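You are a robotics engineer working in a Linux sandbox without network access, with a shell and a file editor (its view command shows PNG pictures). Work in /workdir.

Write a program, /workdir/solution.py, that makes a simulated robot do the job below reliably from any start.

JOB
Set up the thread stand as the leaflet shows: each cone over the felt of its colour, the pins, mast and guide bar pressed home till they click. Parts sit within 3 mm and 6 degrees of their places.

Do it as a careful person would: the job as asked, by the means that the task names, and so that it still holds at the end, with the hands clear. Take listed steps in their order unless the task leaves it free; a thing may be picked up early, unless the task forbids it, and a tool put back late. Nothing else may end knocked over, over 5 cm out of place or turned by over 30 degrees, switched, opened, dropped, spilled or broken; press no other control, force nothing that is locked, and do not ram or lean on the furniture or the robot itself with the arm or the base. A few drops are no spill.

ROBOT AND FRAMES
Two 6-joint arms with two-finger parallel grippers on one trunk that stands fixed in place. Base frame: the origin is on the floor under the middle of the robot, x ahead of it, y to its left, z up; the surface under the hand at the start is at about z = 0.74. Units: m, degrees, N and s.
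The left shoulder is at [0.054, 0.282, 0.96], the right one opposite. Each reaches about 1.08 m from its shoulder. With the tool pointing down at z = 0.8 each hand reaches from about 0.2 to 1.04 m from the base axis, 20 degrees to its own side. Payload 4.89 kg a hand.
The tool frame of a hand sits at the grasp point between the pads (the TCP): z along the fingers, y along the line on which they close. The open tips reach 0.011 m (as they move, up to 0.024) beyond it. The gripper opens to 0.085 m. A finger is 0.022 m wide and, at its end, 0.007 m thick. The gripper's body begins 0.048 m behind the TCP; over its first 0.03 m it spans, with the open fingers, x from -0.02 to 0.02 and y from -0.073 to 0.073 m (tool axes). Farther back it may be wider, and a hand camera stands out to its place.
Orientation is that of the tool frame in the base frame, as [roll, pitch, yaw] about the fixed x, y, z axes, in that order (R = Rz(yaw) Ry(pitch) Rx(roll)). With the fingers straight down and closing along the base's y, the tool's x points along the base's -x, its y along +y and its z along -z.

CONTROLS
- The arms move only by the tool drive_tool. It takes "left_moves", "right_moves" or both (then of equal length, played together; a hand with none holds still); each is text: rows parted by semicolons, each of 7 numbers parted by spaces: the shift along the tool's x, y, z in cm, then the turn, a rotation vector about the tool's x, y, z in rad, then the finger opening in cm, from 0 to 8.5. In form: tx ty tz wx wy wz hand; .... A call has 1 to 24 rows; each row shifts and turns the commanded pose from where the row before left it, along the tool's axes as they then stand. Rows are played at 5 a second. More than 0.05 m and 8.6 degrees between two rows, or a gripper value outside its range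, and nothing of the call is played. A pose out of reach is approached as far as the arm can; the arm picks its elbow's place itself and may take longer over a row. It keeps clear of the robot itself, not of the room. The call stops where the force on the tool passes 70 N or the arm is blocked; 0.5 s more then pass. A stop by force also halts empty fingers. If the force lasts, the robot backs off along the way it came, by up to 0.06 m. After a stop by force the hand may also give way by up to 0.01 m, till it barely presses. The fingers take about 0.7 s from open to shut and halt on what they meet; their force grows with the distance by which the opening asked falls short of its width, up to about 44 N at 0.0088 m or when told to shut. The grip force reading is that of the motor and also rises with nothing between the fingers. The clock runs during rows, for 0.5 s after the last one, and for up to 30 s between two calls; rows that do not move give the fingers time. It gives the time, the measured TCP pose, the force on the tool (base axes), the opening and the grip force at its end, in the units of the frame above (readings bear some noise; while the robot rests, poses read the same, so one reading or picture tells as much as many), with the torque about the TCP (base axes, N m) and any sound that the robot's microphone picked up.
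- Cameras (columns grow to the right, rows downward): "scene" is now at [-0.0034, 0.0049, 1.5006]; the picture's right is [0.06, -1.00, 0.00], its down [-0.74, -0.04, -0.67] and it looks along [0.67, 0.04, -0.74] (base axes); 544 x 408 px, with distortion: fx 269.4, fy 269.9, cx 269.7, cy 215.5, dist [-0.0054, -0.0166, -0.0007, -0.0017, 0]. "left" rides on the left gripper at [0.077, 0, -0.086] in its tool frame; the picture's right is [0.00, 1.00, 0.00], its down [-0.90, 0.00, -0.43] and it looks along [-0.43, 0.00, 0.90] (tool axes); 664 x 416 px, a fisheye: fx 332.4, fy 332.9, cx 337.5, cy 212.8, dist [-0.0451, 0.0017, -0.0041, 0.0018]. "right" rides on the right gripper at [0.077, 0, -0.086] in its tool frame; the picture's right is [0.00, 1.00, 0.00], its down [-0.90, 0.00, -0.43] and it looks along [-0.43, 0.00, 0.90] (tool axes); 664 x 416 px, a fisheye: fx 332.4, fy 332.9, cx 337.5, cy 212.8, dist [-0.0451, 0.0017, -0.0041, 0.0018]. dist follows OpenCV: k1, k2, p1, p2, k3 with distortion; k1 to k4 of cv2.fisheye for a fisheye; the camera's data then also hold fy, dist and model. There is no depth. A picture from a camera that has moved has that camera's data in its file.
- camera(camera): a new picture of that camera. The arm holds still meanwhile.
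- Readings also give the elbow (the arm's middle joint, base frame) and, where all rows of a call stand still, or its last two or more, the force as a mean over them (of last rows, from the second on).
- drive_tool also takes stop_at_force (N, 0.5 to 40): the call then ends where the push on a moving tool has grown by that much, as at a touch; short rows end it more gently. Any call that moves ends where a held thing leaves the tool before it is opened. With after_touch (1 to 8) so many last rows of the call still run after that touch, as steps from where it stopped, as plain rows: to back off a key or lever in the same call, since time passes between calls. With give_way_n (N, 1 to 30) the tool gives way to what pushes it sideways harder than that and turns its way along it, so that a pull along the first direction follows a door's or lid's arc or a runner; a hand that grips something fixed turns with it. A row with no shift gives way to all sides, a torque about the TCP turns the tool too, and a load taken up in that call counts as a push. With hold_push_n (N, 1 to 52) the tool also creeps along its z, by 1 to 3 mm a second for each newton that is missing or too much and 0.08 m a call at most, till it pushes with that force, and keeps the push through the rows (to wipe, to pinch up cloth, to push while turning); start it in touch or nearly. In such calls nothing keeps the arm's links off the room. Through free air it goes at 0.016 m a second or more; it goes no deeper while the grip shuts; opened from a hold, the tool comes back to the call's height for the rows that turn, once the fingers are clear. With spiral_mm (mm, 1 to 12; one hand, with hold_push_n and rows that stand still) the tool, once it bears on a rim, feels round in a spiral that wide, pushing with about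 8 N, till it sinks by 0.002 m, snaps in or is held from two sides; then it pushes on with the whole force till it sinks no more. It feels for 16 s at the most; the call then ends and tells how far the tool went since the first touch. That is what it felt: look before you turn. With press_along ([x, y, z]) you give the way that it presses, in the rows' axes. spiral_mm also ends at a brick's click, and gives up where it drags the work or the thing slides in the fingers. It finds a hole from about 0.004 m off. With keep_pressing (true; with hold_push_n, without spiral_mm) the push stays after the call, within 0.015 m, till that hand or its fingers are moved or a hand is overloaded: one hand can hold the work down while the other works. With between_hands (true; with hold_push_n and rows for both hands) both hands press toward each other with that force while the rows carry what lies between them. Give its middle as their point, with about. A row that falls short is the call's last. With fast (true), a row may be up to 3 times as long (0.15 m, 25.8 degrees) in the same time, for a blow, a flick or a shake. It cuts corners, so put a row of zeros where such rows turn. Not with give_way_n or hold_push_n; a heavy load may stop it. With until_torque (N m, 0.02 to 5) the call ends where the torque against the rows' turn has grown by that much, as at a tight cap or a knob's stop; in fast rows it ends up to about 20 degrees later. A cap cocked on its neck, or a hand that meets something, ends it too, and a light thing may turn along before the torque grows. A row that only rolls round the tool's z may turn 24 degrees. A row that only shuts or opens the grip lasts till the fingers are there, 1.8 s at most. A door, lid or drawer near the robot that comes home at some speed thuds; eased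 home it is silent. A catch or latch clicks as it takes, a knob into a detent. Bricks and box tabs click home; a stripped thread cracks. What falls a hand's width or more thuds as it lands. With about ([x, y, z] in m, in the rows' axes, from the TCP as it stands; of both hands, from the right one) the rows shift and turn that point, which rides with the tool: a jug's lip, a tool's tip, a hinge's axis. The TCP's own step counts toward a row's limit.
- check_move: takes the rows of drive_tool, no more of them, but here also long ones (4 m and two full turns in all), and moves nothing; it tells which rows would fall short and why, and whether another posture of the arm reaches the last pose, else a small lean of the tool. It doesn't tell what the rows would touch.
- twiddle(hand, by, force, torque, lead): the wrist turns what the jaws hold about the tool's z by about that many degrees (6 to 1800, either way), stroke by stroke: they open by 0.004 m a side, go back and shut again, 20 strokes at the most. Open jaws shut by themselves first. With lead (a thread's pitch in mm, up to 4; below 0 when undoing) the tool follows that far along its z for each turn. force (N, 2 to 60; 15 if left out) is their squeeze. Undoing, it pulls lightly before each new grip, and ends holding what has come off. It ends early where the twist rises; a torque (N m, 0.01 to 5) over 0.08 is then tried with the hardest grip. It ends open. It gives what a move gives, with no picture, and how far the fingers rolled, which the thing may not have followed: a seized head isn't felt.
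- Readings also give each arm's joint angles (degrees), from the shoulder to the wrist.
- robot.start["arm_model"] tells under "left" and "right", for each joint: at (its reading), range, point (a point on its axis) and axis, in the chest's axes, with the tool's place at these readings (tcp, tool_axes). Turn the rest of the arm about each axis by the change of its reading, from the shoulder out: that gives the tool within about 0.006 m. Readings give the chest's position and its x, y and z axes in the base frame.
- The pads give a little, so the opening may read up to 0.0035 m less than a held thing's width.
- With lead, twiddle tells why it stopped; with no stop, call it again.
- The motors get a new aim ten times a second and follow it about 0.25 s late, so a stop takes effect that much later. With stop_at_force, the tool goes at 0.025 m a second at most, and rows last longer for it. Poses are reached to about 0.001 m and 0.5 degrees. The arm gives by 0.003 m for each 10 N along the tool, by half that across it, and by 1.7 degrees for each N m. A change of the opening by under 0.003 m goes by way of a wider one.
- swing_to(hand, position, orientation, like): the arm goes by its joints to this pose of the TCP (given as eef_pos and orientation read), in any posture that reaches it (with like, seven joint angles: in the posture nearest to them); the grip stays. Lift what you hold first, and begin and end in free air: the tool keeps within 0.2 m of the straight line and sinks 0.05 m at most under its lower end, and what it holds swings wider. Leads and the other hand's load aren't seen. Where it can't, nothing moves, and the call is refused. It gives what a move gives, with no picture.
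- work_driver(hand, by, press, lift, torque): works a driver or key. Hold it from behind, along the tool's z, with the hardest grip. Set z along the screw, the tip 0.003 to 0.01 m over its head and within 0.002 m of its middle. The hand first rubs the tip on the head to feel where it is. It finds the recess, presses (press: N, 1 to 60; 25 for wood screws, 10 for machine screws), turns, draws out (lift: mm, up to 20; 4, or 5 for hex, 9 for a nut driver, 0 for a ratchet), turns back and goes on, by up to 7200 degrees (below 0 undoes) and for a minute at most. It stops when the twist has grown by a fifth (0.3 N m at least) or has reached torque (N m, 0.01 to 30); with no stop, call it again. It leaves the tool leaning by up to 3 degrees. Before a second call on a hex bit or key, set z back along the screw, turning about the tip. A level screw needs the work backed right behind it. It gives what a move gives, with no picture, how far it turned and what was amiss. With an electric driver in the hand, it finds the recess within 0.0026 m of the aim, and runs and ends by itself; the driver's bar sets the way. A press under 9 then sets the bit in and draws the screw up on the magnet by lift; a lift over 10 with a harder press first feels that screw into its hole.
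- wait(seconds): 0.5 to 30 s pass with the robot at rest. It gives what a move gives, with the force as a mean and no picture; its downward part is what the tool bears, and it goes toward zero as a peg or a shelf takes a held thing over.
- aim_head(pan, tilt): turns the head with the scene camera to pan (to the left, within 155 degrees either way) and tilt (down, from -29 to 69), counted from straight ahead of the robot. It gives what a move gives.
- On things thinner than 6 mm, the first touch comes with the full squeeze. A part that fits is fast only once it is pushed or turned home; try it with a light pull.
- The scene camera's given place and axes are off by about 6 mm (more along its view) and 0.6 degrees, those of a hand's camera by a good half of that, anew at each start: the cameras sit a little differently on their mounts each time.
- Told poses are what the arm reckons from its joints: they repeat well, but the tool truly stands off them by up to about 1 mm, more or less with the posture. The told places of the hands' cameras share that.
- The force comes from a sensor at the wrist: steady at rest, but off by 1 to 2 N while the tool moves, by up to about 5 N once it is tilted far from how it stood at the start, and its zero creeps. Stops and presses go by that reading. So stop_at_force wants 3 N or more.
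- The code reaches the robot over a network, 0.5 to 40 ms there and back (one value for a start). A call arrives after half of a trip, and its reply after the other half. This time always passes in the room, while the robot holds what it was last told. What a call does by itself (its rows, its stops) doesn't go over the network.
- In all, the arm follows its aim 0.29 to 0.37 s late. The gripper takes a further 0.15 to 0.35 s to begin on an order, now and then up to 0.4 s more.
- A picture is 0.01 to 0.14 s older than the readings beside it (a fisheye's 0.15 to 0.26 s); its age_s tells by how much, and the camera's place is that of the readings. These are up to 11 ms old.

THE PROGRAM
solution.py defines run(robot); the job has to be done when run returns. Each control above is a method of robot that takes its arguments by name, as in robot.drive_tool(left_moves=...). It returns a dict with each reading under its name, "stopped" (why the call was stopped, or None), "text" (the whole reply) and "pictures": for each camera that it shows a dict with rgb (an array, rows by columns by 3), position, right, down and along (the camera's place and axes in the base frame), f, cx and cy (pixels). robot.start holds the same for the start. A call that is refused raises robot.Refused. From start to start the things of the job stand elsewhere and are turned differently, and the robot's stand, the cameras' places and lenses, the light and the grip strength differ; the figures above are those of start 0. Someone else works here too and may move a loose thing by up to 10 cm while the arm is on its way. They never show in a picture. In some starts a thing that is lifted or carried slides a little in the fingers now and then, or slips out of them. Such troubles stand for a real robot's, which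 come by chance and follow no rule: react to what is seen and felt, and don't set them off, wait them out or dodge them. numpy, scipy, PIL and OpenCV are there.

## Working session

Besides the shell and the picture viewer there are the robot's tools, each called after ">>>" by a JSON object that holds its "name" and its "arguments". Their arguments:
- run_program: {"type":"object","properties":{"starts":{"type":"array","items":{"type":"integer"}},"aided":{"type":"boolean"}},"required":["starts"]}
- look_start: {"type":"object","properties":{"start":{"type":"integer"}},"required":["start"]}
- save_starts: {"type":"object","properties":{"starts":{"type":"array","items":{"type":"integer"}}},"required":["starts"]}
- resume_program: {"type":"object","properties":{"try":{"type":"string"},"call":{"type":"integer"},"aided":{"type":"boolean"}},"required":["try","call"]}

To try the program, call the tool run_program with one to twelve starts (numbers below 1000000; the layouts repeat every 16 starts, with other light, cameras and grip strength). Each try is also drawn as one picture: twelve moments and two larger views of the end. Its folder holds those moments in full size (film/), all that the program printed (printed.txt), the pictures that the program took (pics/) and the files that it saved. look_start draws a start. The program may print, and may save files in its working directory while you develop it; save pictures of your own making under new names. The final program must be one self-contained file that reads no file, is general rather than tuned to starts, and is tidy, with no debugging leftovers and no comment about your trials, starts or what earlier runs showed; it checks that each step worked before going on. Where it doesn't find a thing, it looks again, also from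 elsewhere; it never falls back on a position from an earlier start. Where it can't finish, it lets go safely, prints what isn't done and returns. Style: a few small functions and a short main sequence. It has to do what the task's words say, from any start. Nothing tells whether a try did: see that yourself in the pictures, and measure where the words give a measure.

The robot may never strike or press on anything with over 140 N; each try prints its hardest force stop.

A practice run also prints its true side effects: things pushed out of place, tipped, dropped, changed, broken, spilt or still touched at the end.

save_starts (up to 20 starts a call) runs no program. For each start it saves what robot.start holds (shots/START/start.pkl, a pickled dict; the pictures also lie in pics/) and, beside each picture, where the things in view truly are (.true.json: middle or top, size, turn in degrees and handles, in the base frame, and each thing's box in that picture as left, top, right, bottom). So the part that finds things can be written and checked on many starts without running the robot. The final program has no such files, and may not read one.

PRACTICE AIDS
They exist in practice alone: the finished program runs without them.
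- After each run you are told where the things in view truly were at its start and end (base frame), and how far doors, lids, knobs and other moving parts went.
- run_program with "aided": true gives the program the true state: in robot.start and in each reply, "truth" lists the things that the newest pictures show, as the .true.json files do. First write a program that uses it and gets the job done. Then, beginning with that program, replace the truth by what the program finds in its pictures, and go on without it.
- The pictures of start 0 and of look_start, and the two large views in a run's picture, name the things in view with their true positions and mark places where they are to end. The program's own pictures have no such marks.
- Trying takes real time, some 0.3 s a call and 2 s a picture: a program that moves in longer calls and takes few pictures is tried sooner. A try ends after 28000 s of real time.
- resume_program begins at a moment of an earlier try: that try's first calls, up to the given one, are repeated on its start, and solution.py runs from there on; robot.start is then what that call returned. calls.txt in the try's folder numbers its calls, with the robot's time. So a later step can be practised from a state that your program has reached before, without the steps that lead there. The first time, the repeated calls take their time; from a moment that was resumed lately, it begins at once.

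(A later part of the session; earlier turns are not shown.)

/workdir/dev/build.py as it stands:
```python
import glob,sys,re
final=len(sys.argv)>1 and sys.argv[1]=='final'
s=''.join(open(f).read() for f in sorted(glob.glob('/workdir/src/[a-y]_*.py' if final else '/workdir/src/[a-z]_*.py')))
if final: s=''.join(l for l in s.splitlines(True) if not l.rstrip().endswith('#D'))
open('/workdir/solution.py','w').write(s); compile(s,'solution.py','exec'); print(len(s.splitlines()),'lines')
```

>>> {"name": "run_program", "arguments": {"starts": [64,65,66,67,68,69,70,71,72,73,74,75], "aided": false}}

```text
start 64: the program ran to its end; ended at 484 s after 296 calls; force stops 0; side effects: none; picture: runs/013_start64/film.png
truly, at the start (base frame, m): thread stand base middle [0.695, 0.058, 0.749], turned -89.0 degrees; black cone holder middle [0.826, 0.428, 0.757], turned -139.0 degrees; yellow thread cone middle [0.86, -0.289, 0.774], turned -164.0 degrees; blue spool cap middle [0.69, -0.341, 0.747], turned 16.0 degrees; black cone holder middle [0.565, 0.278, 0.757], turned -143.0 degrees; green thread cone middle [0.454, -0.112, 0.774], turned 33.0 degrees; blue spool cap middle [0.794, -0.134, 0.747], turned 12.0 degrees; black cone holder middle [0.599, 0.426, 0.757], turned -102.0 degrees; red thread cone middle [0.538, 0.09, 0.774], turned 180.0 degrees; blue spool cap middle [0.789, -0.317, 0.747], turned -66.0 degrees; spool pin middle [0.666, 0.308, 0.804], turned -104.0 degrees; spool pin middle [0.719, 0.294, 0.804], turned -104.0 degrees; spool pin middle [0.772, 0.281, 0.804], turned -104.0 degrees; flat mast middle [0.835, 0.264, 0.832], turned -104.0 degrees; orange guide bar middle [0.833, 0.015, 0.748], turned -119.0 degrees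; wooden pin block middle [0.753, 0.286, 0.752], turned -104.0 degrees
truly, at the end (base frame, m): thread stand base middle [0.695, 0.058, 0.749], turned -89.0 degrees; black cone holder middle [0.682, -0.03, 0.778], turned -157.0 degrees; yellow thread cone middle [0.679, 0.145, 0.798], turned -132.0 degrees; blue spool cap middle [0.679, 0.146, 0.839], turned 19.0 degrees; black cone holder middle [0.681, 0.057, 0.778], turned -146.0 degrees; green thread cone middle [0.68, 0.058, 0.798], turned 64.0 degrees; blue spool cap middle [0.681, -0.03, 0.839], turned -20.0 degrees; black cone holder middle [0.68, 0.146, 0.778], turned -111.0 degrees; red thread cone middle [0.681, -0.03, 0.798], turned 151.0 degrees; blue spool cap middle [0.681, 0.058, 0.839], turned -66.0 degrees; spool pin middle [0.679, 0.146, 0.798], turned -104.0 degrees; spool pin middle [0.681, 0.058, 0.798], turned -104.0 degrees; spool pin middle [0.681, -0.03, 0.799], turned -89.0 degrees; flat mast middle [0.733, 0.059, 0.827], turned -89.0 degrees; orange guide bar middle [0.733, 0.059, 0.904], turned -89.0 degrees
the stand is set up

start 65: the program ran to its end; ended at 509 s after 298 calls; force stops 0; side effects: none; picture: runs/013_start65/film.png
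truly, at the start (base frame, m): thread stand base middle [0.648, 0.089, 0.749], turned 24.0 degrees; black cone holder middle [0.551, 0.247, 0.757], turned 124.0 degrees; yellow thread cone middle [0.946, -0.047, 0.774], turned 36.0 degrees; blue spool cap middle [1.044, -0.192, 0.747], turned -74.0 degrees; black cone holder middle [0.672, 0.457, 0.757], turned -12.0 degrees; green thread cone middle [0.688, -0.274, 0.774], turned 101.0 degrees; blue spool cap middle [0.866, 0.015, 0.747], turned 45.0 degrees; black cone holder middle [0.844, 0.432, 0.757], turned -120.0 degrees; red thread cone middle [0.643, -0.129, 0.774], turned 33.0 degrees; blue spool cap middle [0.865, -0.179, 0.747], turned 152.0 degrees; spool pin middle [0.735, 0.314, 0.804], turned -82.0 degrees; spool pin middle [0.79, 0.321, 0.804], turned -82.0 degrees; spool pin middle [0.844, 0.329, 0.804], turned -82.0 degrees; flat mast middle [0.909, 0.338, 0.832], turned -82.0 degrees; orange guide bar middle [0.929, 0.116, 0.748], turned -147.0 degrees; wooden pin block middle [0.825, 0.326, 0.752], turned -82.0 degrees
truly, at the end (base frame, m): thread stand base middle [0.648, 0.09, 0.749], turned 24.0 degrees; black cone holder middle [0.654, 0.077, 0.778], turned 53.0 degrees; yellow thread cone middle [0.574, 0.04, 0.798], turned 106.0 degrees; blue spool cap middle [0.734, 0.113, 0.839], turned 25.0 degrees; black cone holder middle [0.573, 0.041, 0.778], turned -83.0 degrees; green thread cone middle [0.654, 0.077, 0.798], turned 170.0 degrees; blue spool cap middle [0.573, 0.041, 0.839], turned 25.0 degrees; black cone holder middle [0.734, 0.113, 0.778], turned 161.0 degrees; red thread cone middle [0.733, 0.113, 0.798], turned 43.0 degrees; blue spool cap middle [0.654, 0.077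, 0.839], turned -108.0 degrees; spool pin middle [0.573, 0.041, 0.798], turned -157.0 degrees; spool pin middle [0.654, 0.077, 0.799], turned -157.0 degrees; flat mast middle [0.632, 0.124, 0.827], turned -155.0 degrees; orange guide bar middle [0.632, 0.124, 0.904], turned -156.0 degrees
the stand is set up

start 66: the program ran to its end; ended at 650 s after 384 calls; force stops 0; side effects: none; picture: runs/013_start66/film.png
truly, at the start (base frame, m): thread stand base middle [0.59, 0.031, 0.749], turned -3.0 degrees; black cone holder middle [0.737, 0.312, 0.757], turned 69.0 degrees; yellow thread cone middle [0.884, -0.138, 0.774], turned -88.0 degrees; blue spool cap middle [0.798, -0.097, 0.747], turned 36.0 degrees; black cone holder middle [0.52, 0.321, 0.757], turned 82.0 degrees; green thread cone middle [0.602, -0.136, 0.774], turned -177.0 degrees; blue spool cap middle [0.779, -0.317, 0.747], turned 100.0 degrees; black cone holder middle [0.841, 0.43, 0.757], turned 151.0 degrees; red thread cone middle [0.801, 0.066, 0.774], turned -128.0 degrees; blue spool cap middle [0.663, -0.142, 0.747], turned -176.0 degrees; spool pin middle [0.56, 0.168, 0.804], turned -86.0 degrees; spool pin middle [0.615, 0.172, 0.804], turned -86.0 degrees; spool pin middle [0.67, 0.175, 0.804], turned -86.0 degrees; flat mast middle [0.734, 0.179, 0.832], turned -86.0 degrees; orange guide bar middle [0.948, 0.169, 0.748], turned -105.0 degrees; wooden pin block middle [0.65, 0.174, 0.752], turned -86.0 degrees
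truly, at the end (base frame, m): thread stand base middle [0.589, 0.031, 0.749], turned -2.0 degrees; black cone holder middle [0.589, 0.017, 0.778], turned -25.0 degrees; yellow thread cone middle [0.501, 0.021, 0.798], turned -62.0 degrees; blue spool cap middle [0.501, 0.021, 0.839], turned 108.0 degrees; black cone holder middle [0.501, 0.02, 0.778], turned -14.0 degrees; green thread cone middle [0.59, 0.017, 0.798], turned -150.0 degrees; blue spool cap middle [0.589, 0.017, 0.839], turned -172.0 degrees; black cone holder middle [0.677, 0.013, 0.778], turned 44.0 degrees; red thread cone middle [0.676, 0.013, 0.798], turned -115.0 degrees; blue spool cap middle [0.677, 0.013, 0.839], turned -103.0 degrees; spool pin middle [0.501, 0.021, 0.798], turned -32.0 degrees; spool pin middle [0.589, 0.017, 0.798], turned -32.0 degrees; flat mast middle [0.591, 0.069, 0.827], turned -3.0 degrees; orange guide bar middle [0.591, 0.069, 0.904], turned -3.0 degrees
the mast did not go in
the stand is set up

start 67: the program ran to its end; ended at 720 s after 365 calls; force stops 0; side effects: none; picture: runs/013_start67/film.png
truly, at the start (base frame, m): thread stand base middle [0.732, 0.013, 0.749], turned -86.0 degrees; black cone holder middle [0.764, 0.45, 0.757], turned -150.0 degrees; yellow thread cone middle [0.757, -0.189, 0.774], turned 177.0 degrees; blue spool cap middle [0.86, -0.305, 0.747], turned -172.0 degrees; black cone holder middle [0.457, 0.263, 0.757], turned 31.0 degrees; green thread cone middle [0.474, -0.107, 0.774], turned 22.0 degrees; blue spool cap middle [0.657, -0.274, 0.747], turned -95.0 degrees; black cone holder middle [0.556, 0.205, 0.757], turned -107.0 degrees; red thread cone middle [0.613, 0.115, 0.774],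 turned 81.0 degrees; blue spool cap middle [0.898, 0.024, 0.747], turned 169.0 degrees; spool pin middle [0.677, 0.323, 0.804], turned -111.0 degrees; spool pin middle [0.728, 0.304, 0.804], turned -111.0 degrees; spool pin middle [0.78, 0.284, 0.804], turned -111.0 degrees; flat mast middle [0.84, 0.262, 0.832], turned -111.0 degrees; orange guide bar middle [0.611, -0.074, 0.748], turned 82.0 degrees; wooden pin block middle [0.761, 0.291, 0.752], turned -111.0 degrees
truly, at the end (base frame, m): thread stand base middle [0.732, 0.013, 0.749], turned -86.0 degrees; black cone holder middle [0.724, -0.076, 0.778], turned -152.0 degrees; yellow thread cone middle [0.711, 0.098, 0.798], turned -165.0 degrees; blue spool cap middle [0.725, -0.076, 0.839], turned -167.0 degrees; black cone holder middle [0.712, 0.1, 0.778], turned 24.0 degrees; green thread cone middle [0.718, 0.011, 0.798], turned 27.0 degrees; blue spool cap middle [0.712, 0.099, 0.839], turned -91.0 degrees; black cone holder middle [0.718, 0.011, 0.778], turned -150.0 degrees; red thread cone middle [0.724, -0.076, 0.798], turned 56.0 degrees; blue spool cap middle [0.719, 0.012, 0.839], turned 154.0 degrees; spool pin middle [0.712, 0.1, 0.798], turned -115.0 degrees; spool pin middle [0.718, 0.012, 0.799], turned -101.0 degrees; flat mast middle [0.77, 0.016, 0.827], turned -86.0 degrees; orange guide bar middle [0.77, 0.016, 0.904], turned -86.0 degrees
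the bar slipped out of the fingers
the bar slipped out of the fingers
the stand is set up

start 68: the program ran to its end; ended at 497 s after 300 calls; force stops 0; side effects: none; picture: runs/013_start68/film.png
truly, at the start (base frame, m): thread stand base middle [0.665, -0.085, 0.749], turned 162.0 degrees; black cone holder middle [0.73, 0.073, 0.757], turned -66.0 degrees; yellow thread cone middle [0.813, 0.143, 0.774], turned 164.0 degrees; blue spool cap middle [0.93, -0.224, 0.747], turned 152.0 degrees; black cone holder middle [0.781, 0.353, 0.757], turned -166.0 degrees; green thread cone middle [0.883, -0.102, 0.774], turned -59.0 degrees; blue spool cap middle [0.845, -0.317, 0.747], turned 73.0 degrees; black cone holder middle [0.969, 0.175, 0.757], turned 175.0 degrees; red thread cone middle [0.716, -0.338, 0.774], turned -99.0 degrees; blue spool cap middle [0.693, -0.224, 0.747], turned 135.0 degrees; spool pin middle [0.687, 0.254, 0.804], turned -101.0 degrees; spool pin middle [0.741, 0.244, 0.804], turned -101.0 degrees; spool pin middle [0.795, 0.233, 0.804], turned -101.0 degrees; flat mast middle [0.859, 0.221, 0.832], turned -101.0 degrees; orange guide bar middle [0.885, 0.066, 0.748], turned -87.0 degrees; wooden pin block middle [0.775, 0.237, 0.752], turned -101.0 degrees
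truly, at the end (base frame, m): thread stand base middle [0.665, -0.085, 0.749], turned 162.0 degrees; yellow thread cone middle [0.752, -0.097, 0.798], turned 72.0 degrees; blue spool cap middle [0.669, -0.072, 0.839], turned -135.0 degrees; black cone holder middle [0.752, -0.098, 0.778], turned 95.0 degrees; green thread cone middle [0.668, -0.072, 0.798], turned -46.0 degrees; blue spool cap middle [0.585, -0.045, 0.839], turned 145.0 degrees; black cone holder middle [0.585, -0.045, 0.778], turned 50.0 degrees; red thread cone middle [0.585, -0.045, 0.798], turned -72.0 degrees; blue spool cap middle [0.753, -0.098, 0.839], turned -152.0 degrees; spool pin middle [0.669, -0.072, 0.798], turned 161.0 degrees; spool pin middle [0.585, -0.045, 0.798], turned 162.0 degrees; flat mast middle [0.653, -0.121, 0.827], turned 162.0 degrees; orange guide bar middle [0.653, -0.121, 0.904], turned -18.0 degrees
the stand is set up

start 69: the program ran to its end; ended at 856 s after 512 calls; force stops 0; side effects: none; picture: runs/013_start69/film.png
truly, at the start (base frame, m): thread stand base middle [0.46, 0.03, 0.749], turned 84.0 degrees; black cone holder middle [0.448, 0.221, 0.757], turned 96.0 degrees; yellow thread cone middle [0.636, -0.047, 0.774], turned 76.0 degrees; blue spool cap middle [0.664, 0.108, 0.747], turned -122.0 degrees; black cone holder middle [0.743, 0.119, 0.757], turned -98.0 degrees; green thread cone middle [0.769, -0.239, 0.774], turned -22.0 degrees; blue spool cap middle [0.833, -0.068, 0.747], turned 1.0 degrees; black cone holder middle [0.563, 0.348, 0.757], turned -22.0 degrees; red thread cone middle [0.452, -0.234, 0.774], turned 113.0 degrees; blue spool cap middle [0.81, -0.164, 0.747], turned 177.0 degrees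; spool pin middle [0.584, 0.215, 0.804], turned -95.0 degrees; spool pin middle [0.638, 0.21, 0.804], turned -95.0 degrees; spool pin middle [0.693, 0.206, 0.804], turned -95.0 degrees; flat mast middle [0.758, 0.2, 0.832], turned -95.0 degrees; orange guide bar middle [0.717, 0.321, 0.748], turned 158.0 degrees; wooden pin block middle [0.673, 0.207, 0.752], turned -95.0 degrees
truly, at the end (base frame, m): thread stand base middle [0.46, 0.03, 0.749], turned 84.0 degrees; black cone holder middle [0.474, 0.029, 0.778], turned 24.0 degrees; yellow thread cone middle [0.464, -0.058, 0.798], turned 70.0 degrees; blue spool cap middle [0.465, -0.059, 0.839], turned -116.0 degrees; black cone holder middle [0.483, 0.116, 0.778], turned -78.0 degrees; green thread cone middle [0.474, 0.028, 0.798], turned 17.0 degrees; blue spool cap middle [0.483, 0.116, 0.839], turned -22.0 degrees; black cone holder middle [0.465, -0.059, 0.778], turned -29.0 degrees; red thread cone middle [0.483, 0.117, 0.798], turned 137.0 degrees; blue spool cap middle [0.474, 0.029, 0.839], turned 152.0 degrees; spool pin middle [0.465, -0.059, 0.798], turned -97.0 degrees; spool pin middle [0.474, 0.029, 0.798], turned 8.0 degrees; spool pin middle [0.483, 0.117, 0.798], turned -22.0 degrees; flat mast middle [0.422, 0.034, 0.827], turned -96.0 degrees; orange guide bar middle [0.422, 0.034, 0.904], turned 84.0 degrees
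the pin did not go in
the pin did not go in
the stand is set up

start 70: the program ran to its end; ended at 612 s after 344 calls; force stops 0; side effects: none; picture: runs/013_start70/film.png
truly, at the start (base frame, m): thread stand base middle [0.68, 0.128, 0.749], turned -87.0 degrees; black cone holder middle [0.526, 0.143, 0.757], turned -36.0 degrees; yellow thread cone middle [0.949, -0.167, 0.774], turned 126.0 degrees; blue spool cap middle [0.875, -0.043, 0.747], turned -176.0 degrees; black cone holder middle [0.419, 0.266, 0.757], turned 62.0 degrees; green thread cone middle [0.792, -0.122, 0.774], turned -105.0 degrees; blue spool cap middle [0.639, -0.068, 0.747], turned -29.0 degrees; black cone holder middle [0.567, 0.34, 0.757], turned 84.0 degrees; red thread cone middle [0.478, -0.001, 0.774], turned 62.0 degrees; blue spool cap middle [0.671, -0.165, 0.747], turned -104.0 degrees; spool pin middle [0.655, 0.321, 0.804], turned -80.0 degrees; spool pin middle [0.709, 0.33, 0.804], turned -80.0 degrees; spool pin middle [0.763, 0.339, 0.804], turned -80.0 degrees; flat mast middle [0.827, 0.35, 0.832], turned -80.0 degrees; orange guide bar middle [0.813, 0.073, 0.748], turned 80.0 degrees; wooden pin block middle [0.743, 0.336, 0.752], turned -80.0 degrees
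truly, at the end (base frame, m): thread stand base middle [0.68, 0.127, 0.749], turned -87.0 degrees; black cone holder middle [0.67, 0.039, 0.778], turned -21.0 degrees; yellow thread cone middle [0.662, 0.214, 0.799], turned 138.0 degrees; blue spool cap middle [0.671, 0.039, 0.839], turned 173.0 degrees; black cone holder middle [0.661, 0.214, 0.779], turned 72.0 degrees; green thread cone middle [0.665, 0.126, 0.798], turned -69.0 degrees; blue spool cap middle [0.66, 0.214, 0.84], turned 20.0 degrees; black cone holder middle [0.665, 0.126, 0.778], turned 85.0 degrees; red thread cone middle [0.67, 0.039, 0.798], turned 50.0 degrees; blue spool cap middle [0.666, 0.126, 0.839], turned -68.0 degrees; spool pin middle [0.661, 0.214, 0.8], turned -90.0 degrees; spool pin middle [0.666, 0.127, 0.798], turned 134.0 degrees; flat mast middle [0.718, 0.13, 0.827], turned -86.0 degrees; orange guide bar middle [0.718, 0.13, 0.904], turned 93.0 degrees
the pin slipped out of the fingers
the stand is set up

start 71: the program ran to its end; ended at 491 s after 294 calls; force stops 0; side effects: none; picture: runs/013_start71/film.png
truly, at the start (base frame, m): thread stand base middle [0.565, 0.025, 0.749], turned 151.0 degrees; black cone holder middle [0.854, 0.368, 0.757], turned -113.0 degrees; yellow thread cone middle [0.684, -0.31, 0.774], turned 47.0 degrees; blue spool cap middle [0.722, -0.217, 0.747], turned 0.0 degrees; black cone holder middle [0.747, 0.3, 0.757], turned -170.0 degrees; green thread cone middle [0.787, -0.113, 0.774], turned 91.0 degrees; blue spool cap middle [0.911, -0.143, 0.747], turned -108.0 degrees; black cone holder middle [1.044, 0.221, 0.757], turned 154.0 degrees; red thread cone middle [0.602, -0.189, 0.774], turned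 149.0 degrees; blue spool cap middle [0.884, -0.063, 0.747], turned 140.0 degrees; spool pin middle [0.643, 0.21, 0.804], turned -88.0 degrees; spool pin middle [0.698, 0.212, 0.804], turned -88.0 degrees; spool pin middle [0.753, 0.214, 0.804], turned -88.0 degrees; flat mast middle [0.818, 0.216, 0.832], turned -88.0 degrees; orange guide bar middle [0.797, 0.057, 0.748], turned 86.0 degrees; wooden pin block middle [0.733, 0.213, 0.752], turned -88.0 degrees
truly, at the end (base frame, m): thread stand base middle [0.565, 0.025, 0.749], turned 151.0 degrees; black cone holder middle [0.572, 0.037, 0.778], turned -51.0 degrees; yellow thread cone middle [0.648, -0.005, 0.798], turned 78.0 degrees; blue spool cap middle [0.649, -0.005, 0.839], turned 62.0 degrees; black cone holder middle [0.649, -0.005, 0.778], turned -60.0 degrees; green thread cone middle [0.572, 0.038, 0.798], turned 92.0 degrees; blue spool cap middle [0.495, 0.08, 0.839], turned -61.0 degrees; black cone holder middle [0.494, 0.08, 0.778], turned -97.0 degrees; red thread cone middle [0.495, 0.08, 0.798], turned 151.0 degrees; blue spool cap middle [0.572, 0.037, 0.839], turned -174.0 degrees; spool pin middle [0.572, 0.037, 0.798], turned -14.0 degrees; spool pin middle [0.495, 0.08, 0.799], turned -30.0 degrees; flat mast middle [0.547, -0.008, 0.827], turned 152.0 degrees; orange guide bar middle [0.547, -0.008, 0.904], turned 151.0 degrees
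the stand is set up

start 72: the program ran to its end; ended at 523 s after 314 calls; force stops 0; side effects: none; picture: runs/013_start72/film.png
truly, at the start (base frame, m): thread stand base middle [0.747, 0.078, 0.749], turned -89.0 degrees; black cone holder middle [0.517, 0.284, 0.757], turned -2.0 degrees; yellow thread cone middle [0.712, -0.124, 0.774], turned -99.0 degrees; blue spool cap middle [0.806, -0.217, 0.747], turned -65.0 degrees; black cone holder middle [0.815, 0.427, 0.757], turned 178.0 degrees; green thread cone middle [0.904, 0.198, 0.774], turned 108.0 degrees; blue spool cap middle [0.534, -0.003, 0.747], turned 93.0 degrees; black cone holder middle [0.589, 0.27, 0.757], turned -114.0 degrees; red thread cone middle [0.547, 0.105, 0.774], turned -26.0 degrees; blue spool cap middle [0.647, -0.009, 0.747], turned -90.0 degrees; spool pin middle [0.73, 0.351, 0.804], turned -106.0 degrees; spool pin middle [0.783, 0.336, 0.804], turned -106.0 degrees; spool pin middle [0.836, 0.32, 0.804], turned -106.0 degrees; flat mast middle [0.898, 0.302, 0.832], turned -106.0 degrees; orange guide bar middle [0.892, 0.044, 0.748], turned 91.0 degrees; wooden pin block middle [0.816, 0.326, 0.752], turned -106.0 degrees
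truly, at the end (base frame, m): thread stand base middle [0.747, 0.078, 0.749], turned -89.0 degrees; black cone holder middle [0.732, 0.166, 0.778], turned -2.0 degrees; yellow thread cone middle [0.73, 0.166, 0.798], turned -97.0 degrees; blue spool cap middle [0.735, -0.01, 0.839], turned -65.0 degrees; green thread cone middle [0.733, 0.078, 0.798], turned 84.0 degrees; blue spool cap middle [0.733, 0.078, 0.839], turned 124.0 degrees; black cone holder middle [0.733, 0.078, 0.778], turned -108.0 degrees; red thread cone middle [0.735, -0.009, 0.798], turned -60.0 degrees; blue spool cap middle [0.731, 0.166, 0.839], turned -72.0 degrees; spool pin middle [0.731, 0.166, 0.798], turned -104.0 degrees; spool pin middle [0.733, 0.078, 0.799], turned -104.0 degrees; flat mast middle [0.785, 0.079, 0.827], turned -89.0 degrees; orange guide bar middle [0.785, 0.079, 0.904], turned 91.0 degrees
the stand is set up

start 73: the program ran to its end; ended at 485 s after 295 calls; force stops 0; side effects: none; picture: runs/013_start73/film.png
truly, at the start (base frame, m): thread stand base middle [0.674, -0.135, 0.749], turned 175.0 degrees; black cone holder middle [0.667, 0.101, 0.757], turned -93.0 degrees; yellow thread cone middle [0.854, -0.451, 0.774], turned -126.0 degrees; blue spool cap middle [0.587, -0.287, 0.747], turned 23.0 degrees; black cone holder middle [0.897, 0.31, 0.757], turned 138.0 degrees; green thread cone middle [0.694, -0.259, 0.774], turned 7.0 degrees; blue spool cap middle [0.964, -0.205, 0.747], turned -13.0 degrees; black cone holder middle [0.774, 0.279, 0.757], turned 158.0 degrees; red thread cone middle [0.807, -0.355, 0.774], turned 53.0 degrees; blue spool cap middle [0.709, -0.383, 0.747], turned 19.0 degrees; spool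 pin middle [0.756, 0.162, 0.804], turned -120.0 degrees; spool pin middle [0.804, 0.134, 0.804], turned -120.0 degrees; spool pin middle [0.851, 0.107, 0.804], turned -120.0 degrees; flat mast middle [0.908, 0.074, 0.832], turned -120.0 degrees; orange guide bar middle [0.878, -0.123, 0.748], turned -92.0 degrees; wooden pin block middle [0.834, 0.117, 0.752], turned -120.0 degrees
truly, at the end (base frame, m): thread stand base middle [0.674, -0.135, 0.749], turned 175.0 degrees; black cone holder middle [0.763, -0.129, 0.778], turned -29.0 degrees; yellow thread cone middle [0.763, -0.129, 0.798], turned -56.0 degrees; blue spool cap middle [0.676, -0.121, 0.839], turned 108.0 degrees; black cone holder middle [0.588, -0.113, 0.778], turned 45.0 degrees; green thread cone middle [0.675, -0.122, 0.798], turned 47.0 degrees; blue spool cap middle [0.588, -0.114, 0.839], turned 71.0 degrees; red thread cone middle [0.587, -0.114, 0.798], turned 93.0 degrees; blue spool cap middle [0.763, -0.129, 0.839], turned 118.0 degrees; spool pin middle [0.763, -0.129, 0.799], turned 160.0 degrees; spool pin middle [0.675, -0.121, 0.798], turned 160.0 degrees; spool pin middle [0.588, -0.113, 0.798], turned 174.0 degrees; flat mast middle [0.671, -0.173, 0.827], turned 175.0 degrees; orange guide bar middle [0.671, -0.173, 0.904], turned 175.0 degrees
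the stand is set up

start 74: the program ran to its end; ended at 641 s after 349 calls; force stops 0; side effects: none; picture: runs/013_start74/film.png
truly, at the start (base frame, m): thread stand base middle [0.654, 0.058, 0.749], turned -84.0 degrees; black cone holder middle [0.446, 0.177, 0.757], turned -104.0 degrees; yellow thread cone middle [0.867, 0.19, 0.774], turned 69.0 degrees; blue spool cap middle [0.678, -0.184, 0.747], turned 100.0 degrees; black cone holder middle [0.601, 0.369, 0.757], turned -170.0 degrees; green thread cone middle [0.54, -0.199, 0.774], turned 35.0 degrees; blue spool cap middle [0.796, -0.297, 0.747], turned 36.0 degrees; black cone holder middle [0.884, 0.375, 0.757], turned -177.0 degrees; red thread cone middle [0.848, -0.121, 0.774], turned 60.0 degrees; blue spool cap middle [0.494, -0.043, 0.747], turned -43.0 degrees; spool pin middle [0.609, 0.277, 0.804], turned -90.0 degrees; spool pin middle [0.664, 0.277, 0.804], turned -90.0 degrees; spool pin middle [0.719, 0.277, 0.804], turned -90.0 degrees; flat mast middle [0.784, 0.278, 0.832], turned -90.0 degrees; orange guide bar middle [0.825, 0.049, 0.748], turned 48.0 degrees; wooden pin block middle [0.699, 0.277, 0.752], turned -90.0 degrees
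truly, at the end (base frame, m): thread stand base middle [0.654, 0.058, 0.749], turned -84.0 degrees; black cone holder middle [0.64, 0.056, 0.778], turned -149.0 degrees; yellow thread cone middle [0.631, 0.145, 0.798], turned 44.0 degrees; blue spool cap middle [0.641, 0.057, 0.839], turned 91.0 degrees; black cone holder middle [0.631, 0.144, 0.778], turned 178.0 degrees; green thread cone middle [0.639, 0.056, 0.798], turned 40.0 degrees; blue spool cap middle [0.649, -0.031, 0.839], turned 41.0 degrees; black cone holder middle [0.649, -0.031, 0.778], turned -170.0 degrees; red thread cone middle [0.649, -0.031, 0.798], turned 96.0 degrees; blue spool cap middle [0.631, 0.144, 0.839], turned -8.0 degrees; spool pin middle [0.631, 0.144, 0.798], turned -82.0 degrees; spool pin middle [0.64, 0.056, 0.799], turned -83.0 degrees; spool pin middle [0.649, -0.031, 0.799], turned 21.0 degrees; flat mast middle [0.692, 0.062, 0.827], turned -84.0 degrees; orange guide bar middle [0.692, 0.062, 0.904], turned 96.0 degrees
the pin slipped out of the fingers
the stand is set up

start 75: the program ran to its end; ended at 538 s after 322 calls; force stops 0; side effects: none; picture: runs/013_start75/film.png
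truly, at the start (base frame, m): thread stand base middle [0.72, -0.05, 0.749], turned -90.0 degrees; black cone holder middle [0.557, -0.038, 0.757], turned 28.0 degrees; yellow thread cone middle [0.862, -0.301, 0.774], turned 178.0 degrees; blue spool cap middle [0.831, -0.161, 0.747], turned -69.0 degrees; black cone holder middle [0.617, 0.315, 0.757], turned 101.0 degrees; green thread cone middle [0.629, -0.45, 0.774], turned -102.0 degrees; blue spool cap middle [0.557, -0.249, 0.747], turned -150.0 degrees; black cone holder middle [0.856, -0.042, 0.757], turned 174.0 degrees; red thread cone middle [0.577, -0.149, 0.774], turned -119.0 degrees; blue spool cap middle [0.924, -0.321, 0.747], turned 5.0 degrees; spool pin middle [0.679, 0.163, 0.804], turned -83.0 degrees; spool pin middle [0.734, 0.17, 0.804], turned -83.0 degrees; spool pin middle [0.789, 0.177, 0.804], turned -83.0 degrees; flat mast middle [0.853, 0.185, 0.832], turned -83.0 degrees; orange guide bar middle [0.929, -0.077, 0.748], turned 87.0 degrees
truly, at the end (base frame, m): thread stand base middle [0.72, -0.05, 0.749], turned -90.0 degrees; yellow thread cone middle [0.706, 0.038, 0.798], turned -153.0 degrees; blue spool cap middle [0.706, -0.05, 0.839], turned -84.0 degrees; black cone holder middle [0.705, 0.038, 0.778], turned 107.0 degrees; green thread cone middle [0.706, -0.05, 0.798], turned -43.0 degrees; blue spool cap middle [0.706, 0.038, 0.839], turned -106.0 degrees; red thread cone middle [0.706, -0.138, 0.798], turned -119.0 degrees; blue spool cap middle [0.707, -0.138, 0.839], turned 7.0 degrees; spool pin middle [0.706, 0.038, 0.799], turned -74.0 degrees; spool pin middle [0.706, -0.05, 0.799], turned -75.0 degrees; spool pin middle [0.706, -0.138, 0.799], turned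 -90.0 degrees; flat mast middle [0.758, -0.05, 0.827], turned -90.0 degrees; orange guide bar middle [0.758, -0.05, 0.904], turned 90.0 degrees
the stand is set up
```

```bash
cd /workdir && ls runs/013_start70 && ls runs/013_start70/film | head -20 && sed -n 1,200p runs/013_start70/calls.txt | cut -c1-220 | sed -n 38,75p
```

```text
calls.txt
film
film.png
pics
printed.txt
solution.py
00_0s.png
01_22s.png
02_50s.png
03_86s.png
04_113s.png
05_142s.png
06_215s.png
07_269s.png
08_337s.png
09_420s.png
10_519s.png
11_612s.png
38 103.1 s drive_tool
39 105.4 s drive_tool
40 106.8 s drive_tool
41 108.0 s drive_tool
42 109.0 s drive_tool
43 111.1 s drive_tool
44 112.1 s wait
45 112.1 s camera
46 113.1 s drive_tool
47 115.0 s drive_tool
48 116.0 s drive_tool
49 117.4 s drive_tool
50 119.6 s drive_tool
51 121.2 s drive_tool
52 122.6 s drive_tool
53 123.6 s wait
54 123.6 s camera
55 125.6 s drive_tool
56 126.6 s wait
57 126.6 s camera
58 127.7 s drive_tool
59 130.0 s drive_tool
60 131.3 s drive_tool
61 132.6 s drive_tool
62 133.5 s drive_tool
63 136.7 s drive_tool
64 142.4 s drive_tool
65 143.4 s wait
66 143.4 s camera
67 147.6 s drive_tool
68 148.6 s wait
69 148.6 s camera
70 152.8 s drive_tool
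71 153.8 s wait
72 153.8 s camera
73 181.8 s drive_tool
74 187.4 s drive_tool
75 188.2 s drive_tool
```

```bash
cd /workdir && sed -i "s/^EXPERIMENT=.*/EXPERIMENT=dict(drops=0,kinds=None)/" src/z_exp.py && python3 dev/build.py && cat runs/013_start70/calls.txt | sed -n 22,56p | tr '\n' ';'; for r in runs/00[5-9]_* runs/01[0-2]_*; do grep -h "pressed pin" $r/log.txt | sed 's/^/'$(basename $r)' /' ; done | head -40
```

```text
1730 lines
22 50.8 s wait;23 50.8 s camera;24 61.9 s drive_tool;25 62.9 s wait;26 62.9 s camera;27 73.4 s drive_tool;28 74.4 s wait;29 74.4 s camera;30 86.2 s drive_tool;31 86.2 s camera;32 94.8 s drive_tool;33 95.8 s wait;34 95.8 s camera;35 101.0 s drive_tool;36 102.0 s wait;37 102.0 s camera;38 103.1 s drive_tool;39 105.4 s drive_tool;40 106.8 s drive_tool;41 108.0 s drive_tool;42 109.0 s drive_tool;43 111.1 s drive_tool;44 112.1 s wait;45 112.1 s camera;46 113.1 s drive_tool;47 115.0 s drive_tool;48 116.0 s drive_tool;49 117.4 s drive_tool;50 119.6 s drive_tool;51 121.2 s drive_tool;52 122.6 s drive_tool;53 123.6 s wait;54 123.6 s camera;55 125.6 s drive_tool;56 126.6 s wait;005_start0 [51 98s] pressed pin gap 0.0077 F [-2.   1.8 24.9] off [2.3 0.2 0.2] snap
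005_start0 [73 129s] pressed pin gap 0.0077 F [-4.1  2.9 24.4] off [1.6 0.  0.1] snap
005_start1 [48 88s] pressed pin gap 0.0081 F [-3.2  2.1 24.9] off [ 0.7 -0.9 -1.1] snap
005_start1 [90 137s] pressed pin gap 0.0081 F [-2.8  2.1 25.6] off [ 1.3 -2.4 -0.7] snap
005_start1 [111 166s] pressed pin gap 0.0081 F [-3.5  0.3 23.3] off [ 0.9 -0.7 -0.3] snap
005_start2 [132 180s] pressed pin gap 0.008 F [-3.3 -1.9 25.7] off [ 0.2  0.8 -0.9] snap
007_start0 [48 99s] pressed pin gap 0.0077 F [-3.3  1.8 24. ] off [ 1.7  0.3 -0.7] snap
007_start0 [66 124s] pressed pin gap 0.0077 F [-2.2  2.7 24.8] off [ 1.4  0.1 -0.7] snap
007_start0 [84 149s] pressed pin gap 0.008 F [-3.4  2.9 24.3] off [ 1.5 -0.5 -1. ] snap
007_start1 [48 94s] pressed pin gap 0.0081 F [-5.8  0.6 25.3] off [ 1.5 -2.  -1.5] snap
007_start1 [66 120s] pressed pin gap 0.0081 F [-5.6 -0.3 24.4] off [ 1.6 -1.6 -1. ] snap
007_start1 [84 146s] pressed pin gap 0.0081 F [-3.6 -0.5 24.9] off [ 1.1 -0.9 -0.7] snap
007_start2 [48 94s] pressed pin gap 0.0076 F [-4.7  0.  24.5] off [ 0.5 -0.6 -1.2] snap
007_start2 [67 127s] pressed pin gap 0.008 F [-5.2 -1.4 24. ] off [ 0.6  0.9 -0.6] snap
007_start2 [86 160s] pressed pin gap 0.008 F [-3.3  1.  24.2] off [ 0.9 -0.5 -0.6] snap
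007_start3 [48 100s] pressed pin gap 0.0082 F [-1.6  1.  23. ] off [ 2.9  0.4 -2.5] snap
007_start3 [66 126s] pressed pin gap 0.0082 F [-3.5  2.2 22.8] off [ 2.4 -0.2 -2. ] snap
007_start3 [84 152s] pressed pin gap 0.0082 F [-2.6  2.  22.7] off [ 2.3 -0.3 -1.8] snap
007_start4 [48 104s] pressed pin gap 0.0076 F [-4.7 -0.1 24.3] off [ 0.2 -0.9 -0.4] snap
007_start4 [76 142s] pressed pin gap 0.008 F [-3.9  3.  24.6] off [-0.  -1.2 -0.8] snap
007_start4 [94 170s] pressed pin gap 0.008 F [-5.3  1.4 25. ] off [ 0.2 -0.5 -0.8] snap
007_start5 [48 98s] pressed pin gap 0.0079 F [-0.7  2.5 13.7] off [  2.7  -0.1 -11.3] snap
007_start5 [66 122s] pressed pin gap 0.0079 F [-1.6  2.6 15.2] off [ 2.4 -0.2 -9.2] snap
007_start5 [84 146s] pressed pin gap 0.0079 F [-0.3  1.7 13. ] off [  2.5   0.2 -10.2] snap
007_start6 [48 131s] pressed pin gap 0.008 F [-2.7  0.6 24.9] off [ 2.3  0.3 -1.5] snap
007_start6 [66 156s] pressed pin gap 0.008 F [-2.2  1.6 25.3] off [ 2.4  0.  -1. ] snap
007_start6 [84 181s] pressed pin gap 0.008 F [-2.6  1.9 25. ] off [ 2.1 -0.3 -0.9] snap
007_start7 [49 118s] pressed pin gap 0.008 F [-0.7  0.5 13.7] off [  1.    1.2 -10.3] snap
007_start7 [68 149s] pressed pin gap 0.0077 F [-4.2  2.  16.4] off [ 0.9 -0.6 -8. ] snap
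007_start7 [86 173s] pressed pin gap 0.008 F [-4.6  1.5 16.5] off [ 0.9 -0.2 -8.3] snap
008_start0 [48 107s] pressed pin gap 0.0077 F [-4.8  2.  25.3] off [ 1.7  0.2 -0.9] snap
008_start0 [66 132s] pressed pin gap 0.0077 F [-3.5  2.  25.2] off [ 1.9 -0.  -0.9] snap
008_start0 [84 158s] pressed pin gap 0.008 F [-3.7  1.  24.1] off [ 2.  -0.2 -1.1] snap
008_start1 [60 122s] pressed pin gap 0.0081 F [-3.8  0.8 25. ] off [ 1.2 -2.  -0.9] snap
008_start1 [80 150s] pressed pin gap 0.0081 F [-5.6  0.  24.9] off [ 1.6 -1.3 -0.6] snap
008_start1 [98 176s] pressed pin gap 0.0081 F [-2.9 -0.7 23.9] off [ 1.3 -0.4 -1. ] snap
008_start3 [50 102s] pressed pin gap 0.0074 F [-4.   1.1 25.1] off [ 3.  -0.2 -1. ] snap
008_start3 [68 128s] pressed pin gap 0.0074 F [-3.6  2.6 23.7] off [ 1.7  0.1 -0.8] snap
008_start3 [86 154s] pressed pin gap 0.0074 F [-3.5  2.7 25.2] off [ 1.9  0.1 -1.1] snap
008_start6 [48 134s] pressed pin gap 0.008 F [-1.6  0.4 23.8] off [ 1.4  0.2 -0.7] snap
```

>>> {"name": "run_program", "arguments": {"starts": [66,69,70], "aided": true}}

```text
start 66: the program ran to its end; ended at 597 s after 341 calls; force stops 0; side effects: none; picture: runs/014_start66/film.png
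truly, at the start (base frame, m): thread stand base middle [0.59, 0.031, 0.749], turned -3.0 degrees; black cone holder middle [0.737, 0.312, 0.757], turned 69.0 degrees; yellow thread cone middle [0.884, -0.138, 0.774], turned -88.0 degrees; blue spool cap middle [0.798, -0.097, 0.747], turned 36.0 degrees; black cone holder middle [0.52, 0.321, 0.757], turned 82.0 degrees; green thread cone middle [0.602, -0.136, 0.774], turned -177.0 degrees; blue spool cap middle [0.779, -0.317, 0.747], turned 100.0 degrees; black cone holder middle [0.841, 0.43, 0.757], turned 151.0 degrees; red thread cone middle [0.801, 0.066, 0.774], turned -128.0 degrees; blue spool cap middle [0.663, -0.142, 0.747], turned -176.0 degrees; spool pin middle [0.56, 0.168, 0.804], turned -86.0 degrees; spool pin middle [0.615, 0.172, 0.804], turned -86.0 degrees; spool pin middle [0.67, 0.175, 0.804], turned -86.0 degrees; flat mast middle [0.734, 0.179, 0.832], turned -86.0 degrees; orange guide bar middle [0.948, 0.169, 0.748], turned -105.0 degrees; wooden pin block middle [0.65, 0.174, 0.752], turned -86.0 degrees
truly, at the end (base frame, m): thread stand base middle [0.59, 0.031, 0.749], turned -3.0 degrees; black cone holder middle [0.589, 0.017, 0.778], turned -27.0 degrees; yellow thread cone middle [0.502, 0.021, 0.798], turned -43.0 degrees; blue spool cap middle [0.501, 0.021, 0.839], turned 111.0 degrees; black cone holder middle [0.501, 0.021, 0.778], turned -17.0 degrees; green thread cone middle [0.588, 0.017, 0.798], turned -148.0 degrees; blue spool cap middle [0.589, 0.017, 0.839], turned -171.0 degrees; black cone holder middle [0.677, 0.013, 0.778], turned 43.0 degrees; red thread cone middle [0.676, 0.014, 0.798], turned -161.0 degrees; blue spool cap middle [0.677, 0.013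, 0.839], turned -103.0 degrees; spool pin middle [0.501, 0.021, 0.798], turned -29.0 degrees; spool pin middle [0.589, 0.017, 0.798], turned -30.0 degrees; flat mast middle [0.591, 0.069, 0.827], turned 177.0 degrees; orange guide bar middle [0.591, 0.069, 0.904], turned -3.0 degrees
the stand is set up

start 69: the program ran to its end; ended at 1157 s after 674 calls; force stops 0; side effects: none; picture: runs/014_start69/film.png
truly, at the start (base frame, m): thread stand base middle [0.46, 0.03, 0.749], turned 84.0 degrees; black cone holder middle [0.448, 0.221, 0.757], turned 96.0 degrees; yellow thread cone middle [0.636, -0.047, 0.774], turned 76.0 degrees; blue spool cap middle [0.664, 0.108, 0.747], turned -122.0 degrees; black cone holder middle [0.743, 0.119, 0.757], turned -98.0 degrees; green thread cone middle [0.769, -0.239, 0.774], turned -22.0 degrees; blue spool cap middle [0.833, -0.068, 0.747], turned 1.0 degrees; black cone holder middle [0.563, 0.348, 0.757], turned -22.0 degrees; red thread cone middle [0.452, -0.234, 0.774], turned 113.0 degrees; blue spool cap middle [0.81, -0.164, 0.747], turned 177.0 degrees; spool pin middle [0.584, 0.215, 0.804], turned -95.0 degrees; spool pin middle [0.638, 0.21, 0.804], turned -95.0 degrees; spool pin middle [0.693, 0.206, 0.804], turned -95.0 degrees; flat mast middle [0.758, 0.2, 0.832], turned -95.0 degrees; orange guide bar middle [0.717, 0.321, 0.748], turned 158.0 degrees; wooden pin block middle [0.673, 0.207, 0.752], turned -95.0 degrees
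truly, at the end (base frame, m): thread stand base middle [0.46, 0.03, 0.749], turned 84.0 degrees; black cone holder middle [0.474, 0.029, 0.778], turned 24.0 degrees; yellow thread cone middle [0.465, -0.059, 0.798], turned 70.0 degrees; blue spool cap middle [0.465, -0.058, 0.839], turned -117.0 degrees; green thread cone middle [0.473, 0.028, 0.798], turned 17.0 degrees; blue spool cap middle [0.474, 0.029, 0.839], turned -21.0 degrees; black cone holder middle [0.465, -0.058, 0.778], turned -28.0 degrees; red thread cone middle [0.483, 0.116, 0.798], turned 153.0 degrees; blue spool cap middle [0.484, 0.116, 0.839], turned 151.0 degrees; spool pin middle [0.465, -0.059, 0.799], turned 159.0 degrees; spool pin middle [0.474, 0.029, 0.799], turned -99.0 degrees; spool pin middle [0.483, 0.116, 0.798], turned -50.0 degrees; flat mast middle [0.422, 0.034, 0.827], turned -95.0 degrees; orange guide bar middle [0.422, 0.034, 0.904], turned 84.0 degrees
the pin did not go in
the pin did not go in
the pin did not go in
the pin did not go in
the pin did not go in
the stand is set up

start 70: the program ran to its end; ended at 574 s after 341 calls; force stops 0; side effects: none; picture: runs/014_start70/film.png
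truly, at the start (base frame, m): thread stand base middle [0.68, 0.128, 0.749], turned -87.0 degrees; black cone holder middle [0.526, 0.143, 0.757], turned -36.0 degrees; yellow thread cone middle [0.949, -0.167, 0.774], turned 126.0 degrees; blue spool cap middle [0.875, -0.043, 0.747], turned -176.0 degrees; black cone holder middle [0.419, 0.266, 0.757], turned 62.0 degrees; green thread cone middle [0.792, -0.122, 0.774], turned -105.0 degrees; blue spool cap middle [0.639, -0.068, 0.747], turned -29.0 degrees; black cone holder middle [0.567, 0.34, 0.757], turned 84.0 degrees; red thread cone middle [0.478, -0.001, 0.774], turned 62.0 degrees; blue spool cap middle [0.671, -0.165, 0.747], turned -104.0 degrees; spool pin middle [0.655, 0.321, 0.804], turned -80.0 degrees; spool pin middle [0.709, 0.33, 0.804], turned -80.0 degrees; spool pin middle [0.763, 0.339, 0.804], turned -80.0 degrees; flat mast middle [0.827, 0.35, 0.832], turned -80.0 degrees; orange guide bar middle [0.813, 0.073, 0.748], turned 80.0 degrees; wooden pin block middle [0.743, 0.336, 0.752], turned -80.0 degrees
truly, at the end (base frame, m): thread stand base middle [0.68, 0.127, 0.749], turned -87.0 degrees; black cone holder middle [0.67, 0.039, 0.778], turned -22.0 degrees; yellow thread cone middle [0.66, 0.215, 0.798], turned 155.0 degrees; blue spool cap middle [0.671, 0.039, 0.839], turned 174.0 degrees; black cone holder middle [0.661, 0.214, 0.778], turned 76.0 degrees; green thread cone middle [0.666, 0.126, 0.798], turned -64.0 degrees; blue spool cap middle [0.66, 0.214, 0.839], turned 24.0 degrees; black cone holder middle [0.666, 0.126, 0.778], turned 82.0 degrees; red thread cone middle [0.671, 0.039, 0.798], turned 51.0 degrees; blue spool cap middle [0.666, 0.126, 0.839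], turned -70.0 degrees; spool pin middle [0.661, 0.215, 0.799], turned -87.0 degrees; spool pin middle [0.666, 0.127, 0.798], turned -71.0 degrees; flat mast middle [0.718, 0.13, 0.827], turned -86.0 degrees; orange guide bar middle [0.718, 0.13, 0.904], turned 93.0 degrees
the yellow cone slipped out of the fingers
the stand is set up
```

```bash
cd /workdir && grep -v "travel\|guess\|survey" runs/014_start70/log.txt | cut -c1-200 | sed -n 14,60p
```

```text
[40 124s] shut pin gap 0.0082 F [-0.3 -0.1  0. ] 
[45 129s] in hand 0.96 pin gap 0.0082 F [-0.2 -0.4  0.4] shift [ 0.  -0.9  0. ] rot [0. 0. 0.] err(tool) [-2.  -1.   0.3] prior err [-1.9 -0.1  0.3] tilt 0 vs 0.2 
[45 129s] carrier base 1.00 [0.6809 0.1268 0.7401] -86.5 err [ 0.9 -1.2  0.4] yaw 0.5 tilt 0
[47 132s] lowered pin gap 0.0082 F [-0.3 -0.5  1.2] off [-0.   5.4 10.7] 
[49 134s] lowered pin gap 0.0082 F [ 0.4 -0.2  0.8] off [-0.3  0.3 10.9] 
[51 136s] lowered pin gap 0.0082 F [ 0.1 -0.4 -3. ] off [1.3 0.4 5.7] 
[52 139s]   drive left [0.664 0.214 0.835] gap 0.0082 heard snap |  
[52 139s] pressed pin [-3.5  0.9 23.2] [ 1.1 -0.1 -7.2] snap
[56 143s] carrier base 1.00 [0.6811 0.1262 0.74  ] -86.5 err [ 1.1 -1.8  0.3] yaw 0.5 tilt 0
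[56 143s] seated pin 0.93 [0.6618 0.2132 0.7465] -86.4 err [ 0.8 -0.8  0. ] yaw 0.6 tilt 1
[56 143s] plan pin: left cost 0.2 lean 0 roll -6
[59 146s] measured pin 0.98 [0.7106 0.3291 0.752 ] -80.1 err [ 1.6 -0.9  0.5] yaw -0.1 tilt 0
[62 150s] shut pin gap 0.0082 F [-0.1  0.   0.9] snap
[67 157s] in hand 0.81 pin gap 0.0082 F [ 0.3 -0.5  0.1] shift [ 0.4 -0.5  0. ] rot [ 0.  0. -0.] err(tool) [-1.8 -0.5  0.3] prior err [-2.1  0.   0.3] tilt 0 vs 0.2 snap
[67 157s] carrier base 1.00 [0.6805 0.1268 0.7402] -86.4 err [ 0.5 -1.2  0.5] yaw 0.6 tilt 0
[69 161s] lowered pin gap 0.0075 F [ 0.4 -0.5  1.4] off [-0.3  4.7  2.3] 
[71 163s] lowered pin gap 0.0075 F [ 1.1 -0.4 -2.4] off [ 0.3  0.2 -3.3] 
[72 165s]   drive left [0.669 0.126 0.827] gap 0.0075 heard snap |  
[72 165s] pressed pin [-3.7  1.9 26.2] [ 1.2 -0.3 -6.6] snap
[76 170s] carrier base 1.00 [0.6805 0.1266 0.7401] -86.4 err [ 0.5 -1.4  0.3] yaw 0.6 tilt 0
[76 170s] seated pin 1.00 [0.6672 0.1258 0.7465] -86.5 err [ 1.2 -1.3  0. ] yaw -15.5 tilt 0
[76 170s] plan pin: left cost 0.3 lean 0 roll -6
[79 173s] measured pin 1.00 [0.7646 0.3383 0.752 ] -80.1 err [ 1.6 -0.7  0.5] yaw -0.1 tilt 0
[82 178s] shut pin gap 0.0082 F [0.4 0.2 1.1] snap
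[87 185s] in hand 0.79 pin gap 0.0082 F [ 0.1 -0.6  0.4] shift [-0. -1. -0.] rot [0. 0. 0.] err(tool) [-1.7 -0.6  0.4] prior err [-1.7  0.5  0.4] tilt 0 vs 0.2 snap
[87 185s] carrier base 1.00 [0.6799 0.1267 0.74  ] -86.4 err [-0.1 -1.3  0.3] yaw 0.6 tilt 0
[89 188s] lowered pin gap 0.0082 F [ 0.  -0.5  0.1] off [ 0.4  5.1 11.2] 
[91 190s] lowered pin gap 0.0082 F [ 0.5 -0.3  0.6] off [-0.7 -0.7 11. ] 
[93 192s] lowered pin gap 0.0082 F [ 0.8 -0.3 -2.7] off [1.4 0.2 6.1] 
[94 194s]   drive left [0.673 0.038 0.836] gap 0.0082 heard snap |  
[94 194s] pressed pin [-4.4  2.1 22.9] [ 1.2 -0.5 -6.8] snap
[98 199s] carrier base 1.00 [0.6798 0.1267 0.7398] -86.4 err [-0.2 -1.3  0.1] yaw 0.6 tilt 0
[98 199s] seated pin 1.00 [0.6722 0.0379 0.7465] -86.4 err [ 0.2 -1.2  0. ] yaw 0.6 tilt 1
[98 199s] plan holder: left cost 2.0 lean 0 roll -4
[101 204s] measured holder 0.87 [0.4201 0.2657 0.74  ] -0.0 err [ 1.1 -0.3  0. ] yaw -62.0 tilt 0
[104 208s] shut holder gap 0.0265 F [ 0.3 -0.1  0.3] snap
[109 215s] in hand 0.93 holder gap 0.0265 F [ 0.1 -0.5  0.3] shift [-0.1 -0.3 -0.1] rot [-0.  0. -0.] err(tool) [-1.1 -0.7 -0.6] prior err [-1.  -0.4 -0.4] tilt 0 vs 0.2 snap
[109 215s] carrier base 1.00 [0.681  0.1267 0.74  ] -86.5 err [ 1.  -1.3  0.2] yaw 0.5 tilt 0
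[111 220s] lowered holder gap 0.0255 F [ 0.3 -0.3  0.6] off [-0.3 -0.6 16.9] 
[115 224s] carrier base 1.00 [0.6809 0.1268 0.74  ] -86.4 err [ 0.9 -1.3  0.3] yaw 0.6 tilt 0
[115 224s] seated holder 0.86 [0.6618 0.2137 0.7606] -86.4 err [ 0.8 -0.3 -0.4] yaw 18.6 tilt 1
[115 224s] plan holder: left cost 2.1 lean 0 roll 6
[118 228s] measured holder 0.88 [0.5673 0.339  0.74  ] 0.0 err [ 0.3 -1.   0. ] yaw -84.0 tilt 0
[121 232s] shut holder gap 0.0272 F [ 0.1 -0.5  0.5] 
[126 238s] in hand 0.91 holder gap 0.0272 F [-0.1 -0.2  0. ] shift [-0.1 -1.5 -0.2] rot [ 0.   0.1 -0. ] err(tool) [-0.8 -0.6 -0.1] prior err [-0.6  0.8  0.1] tilt 0 vs 0.1 
[126 238s] carrier base 1.00 [0.6804 0.1266 0.74  ] -86.4 err [ 0.4 -1.4  0.3] yaw 0.6 tilt 0
[128 243s] lowered holder gap 0.0272 F [ 0.2 -0.4  0.4] off [ 0.3 -0.2 17.4] 
```

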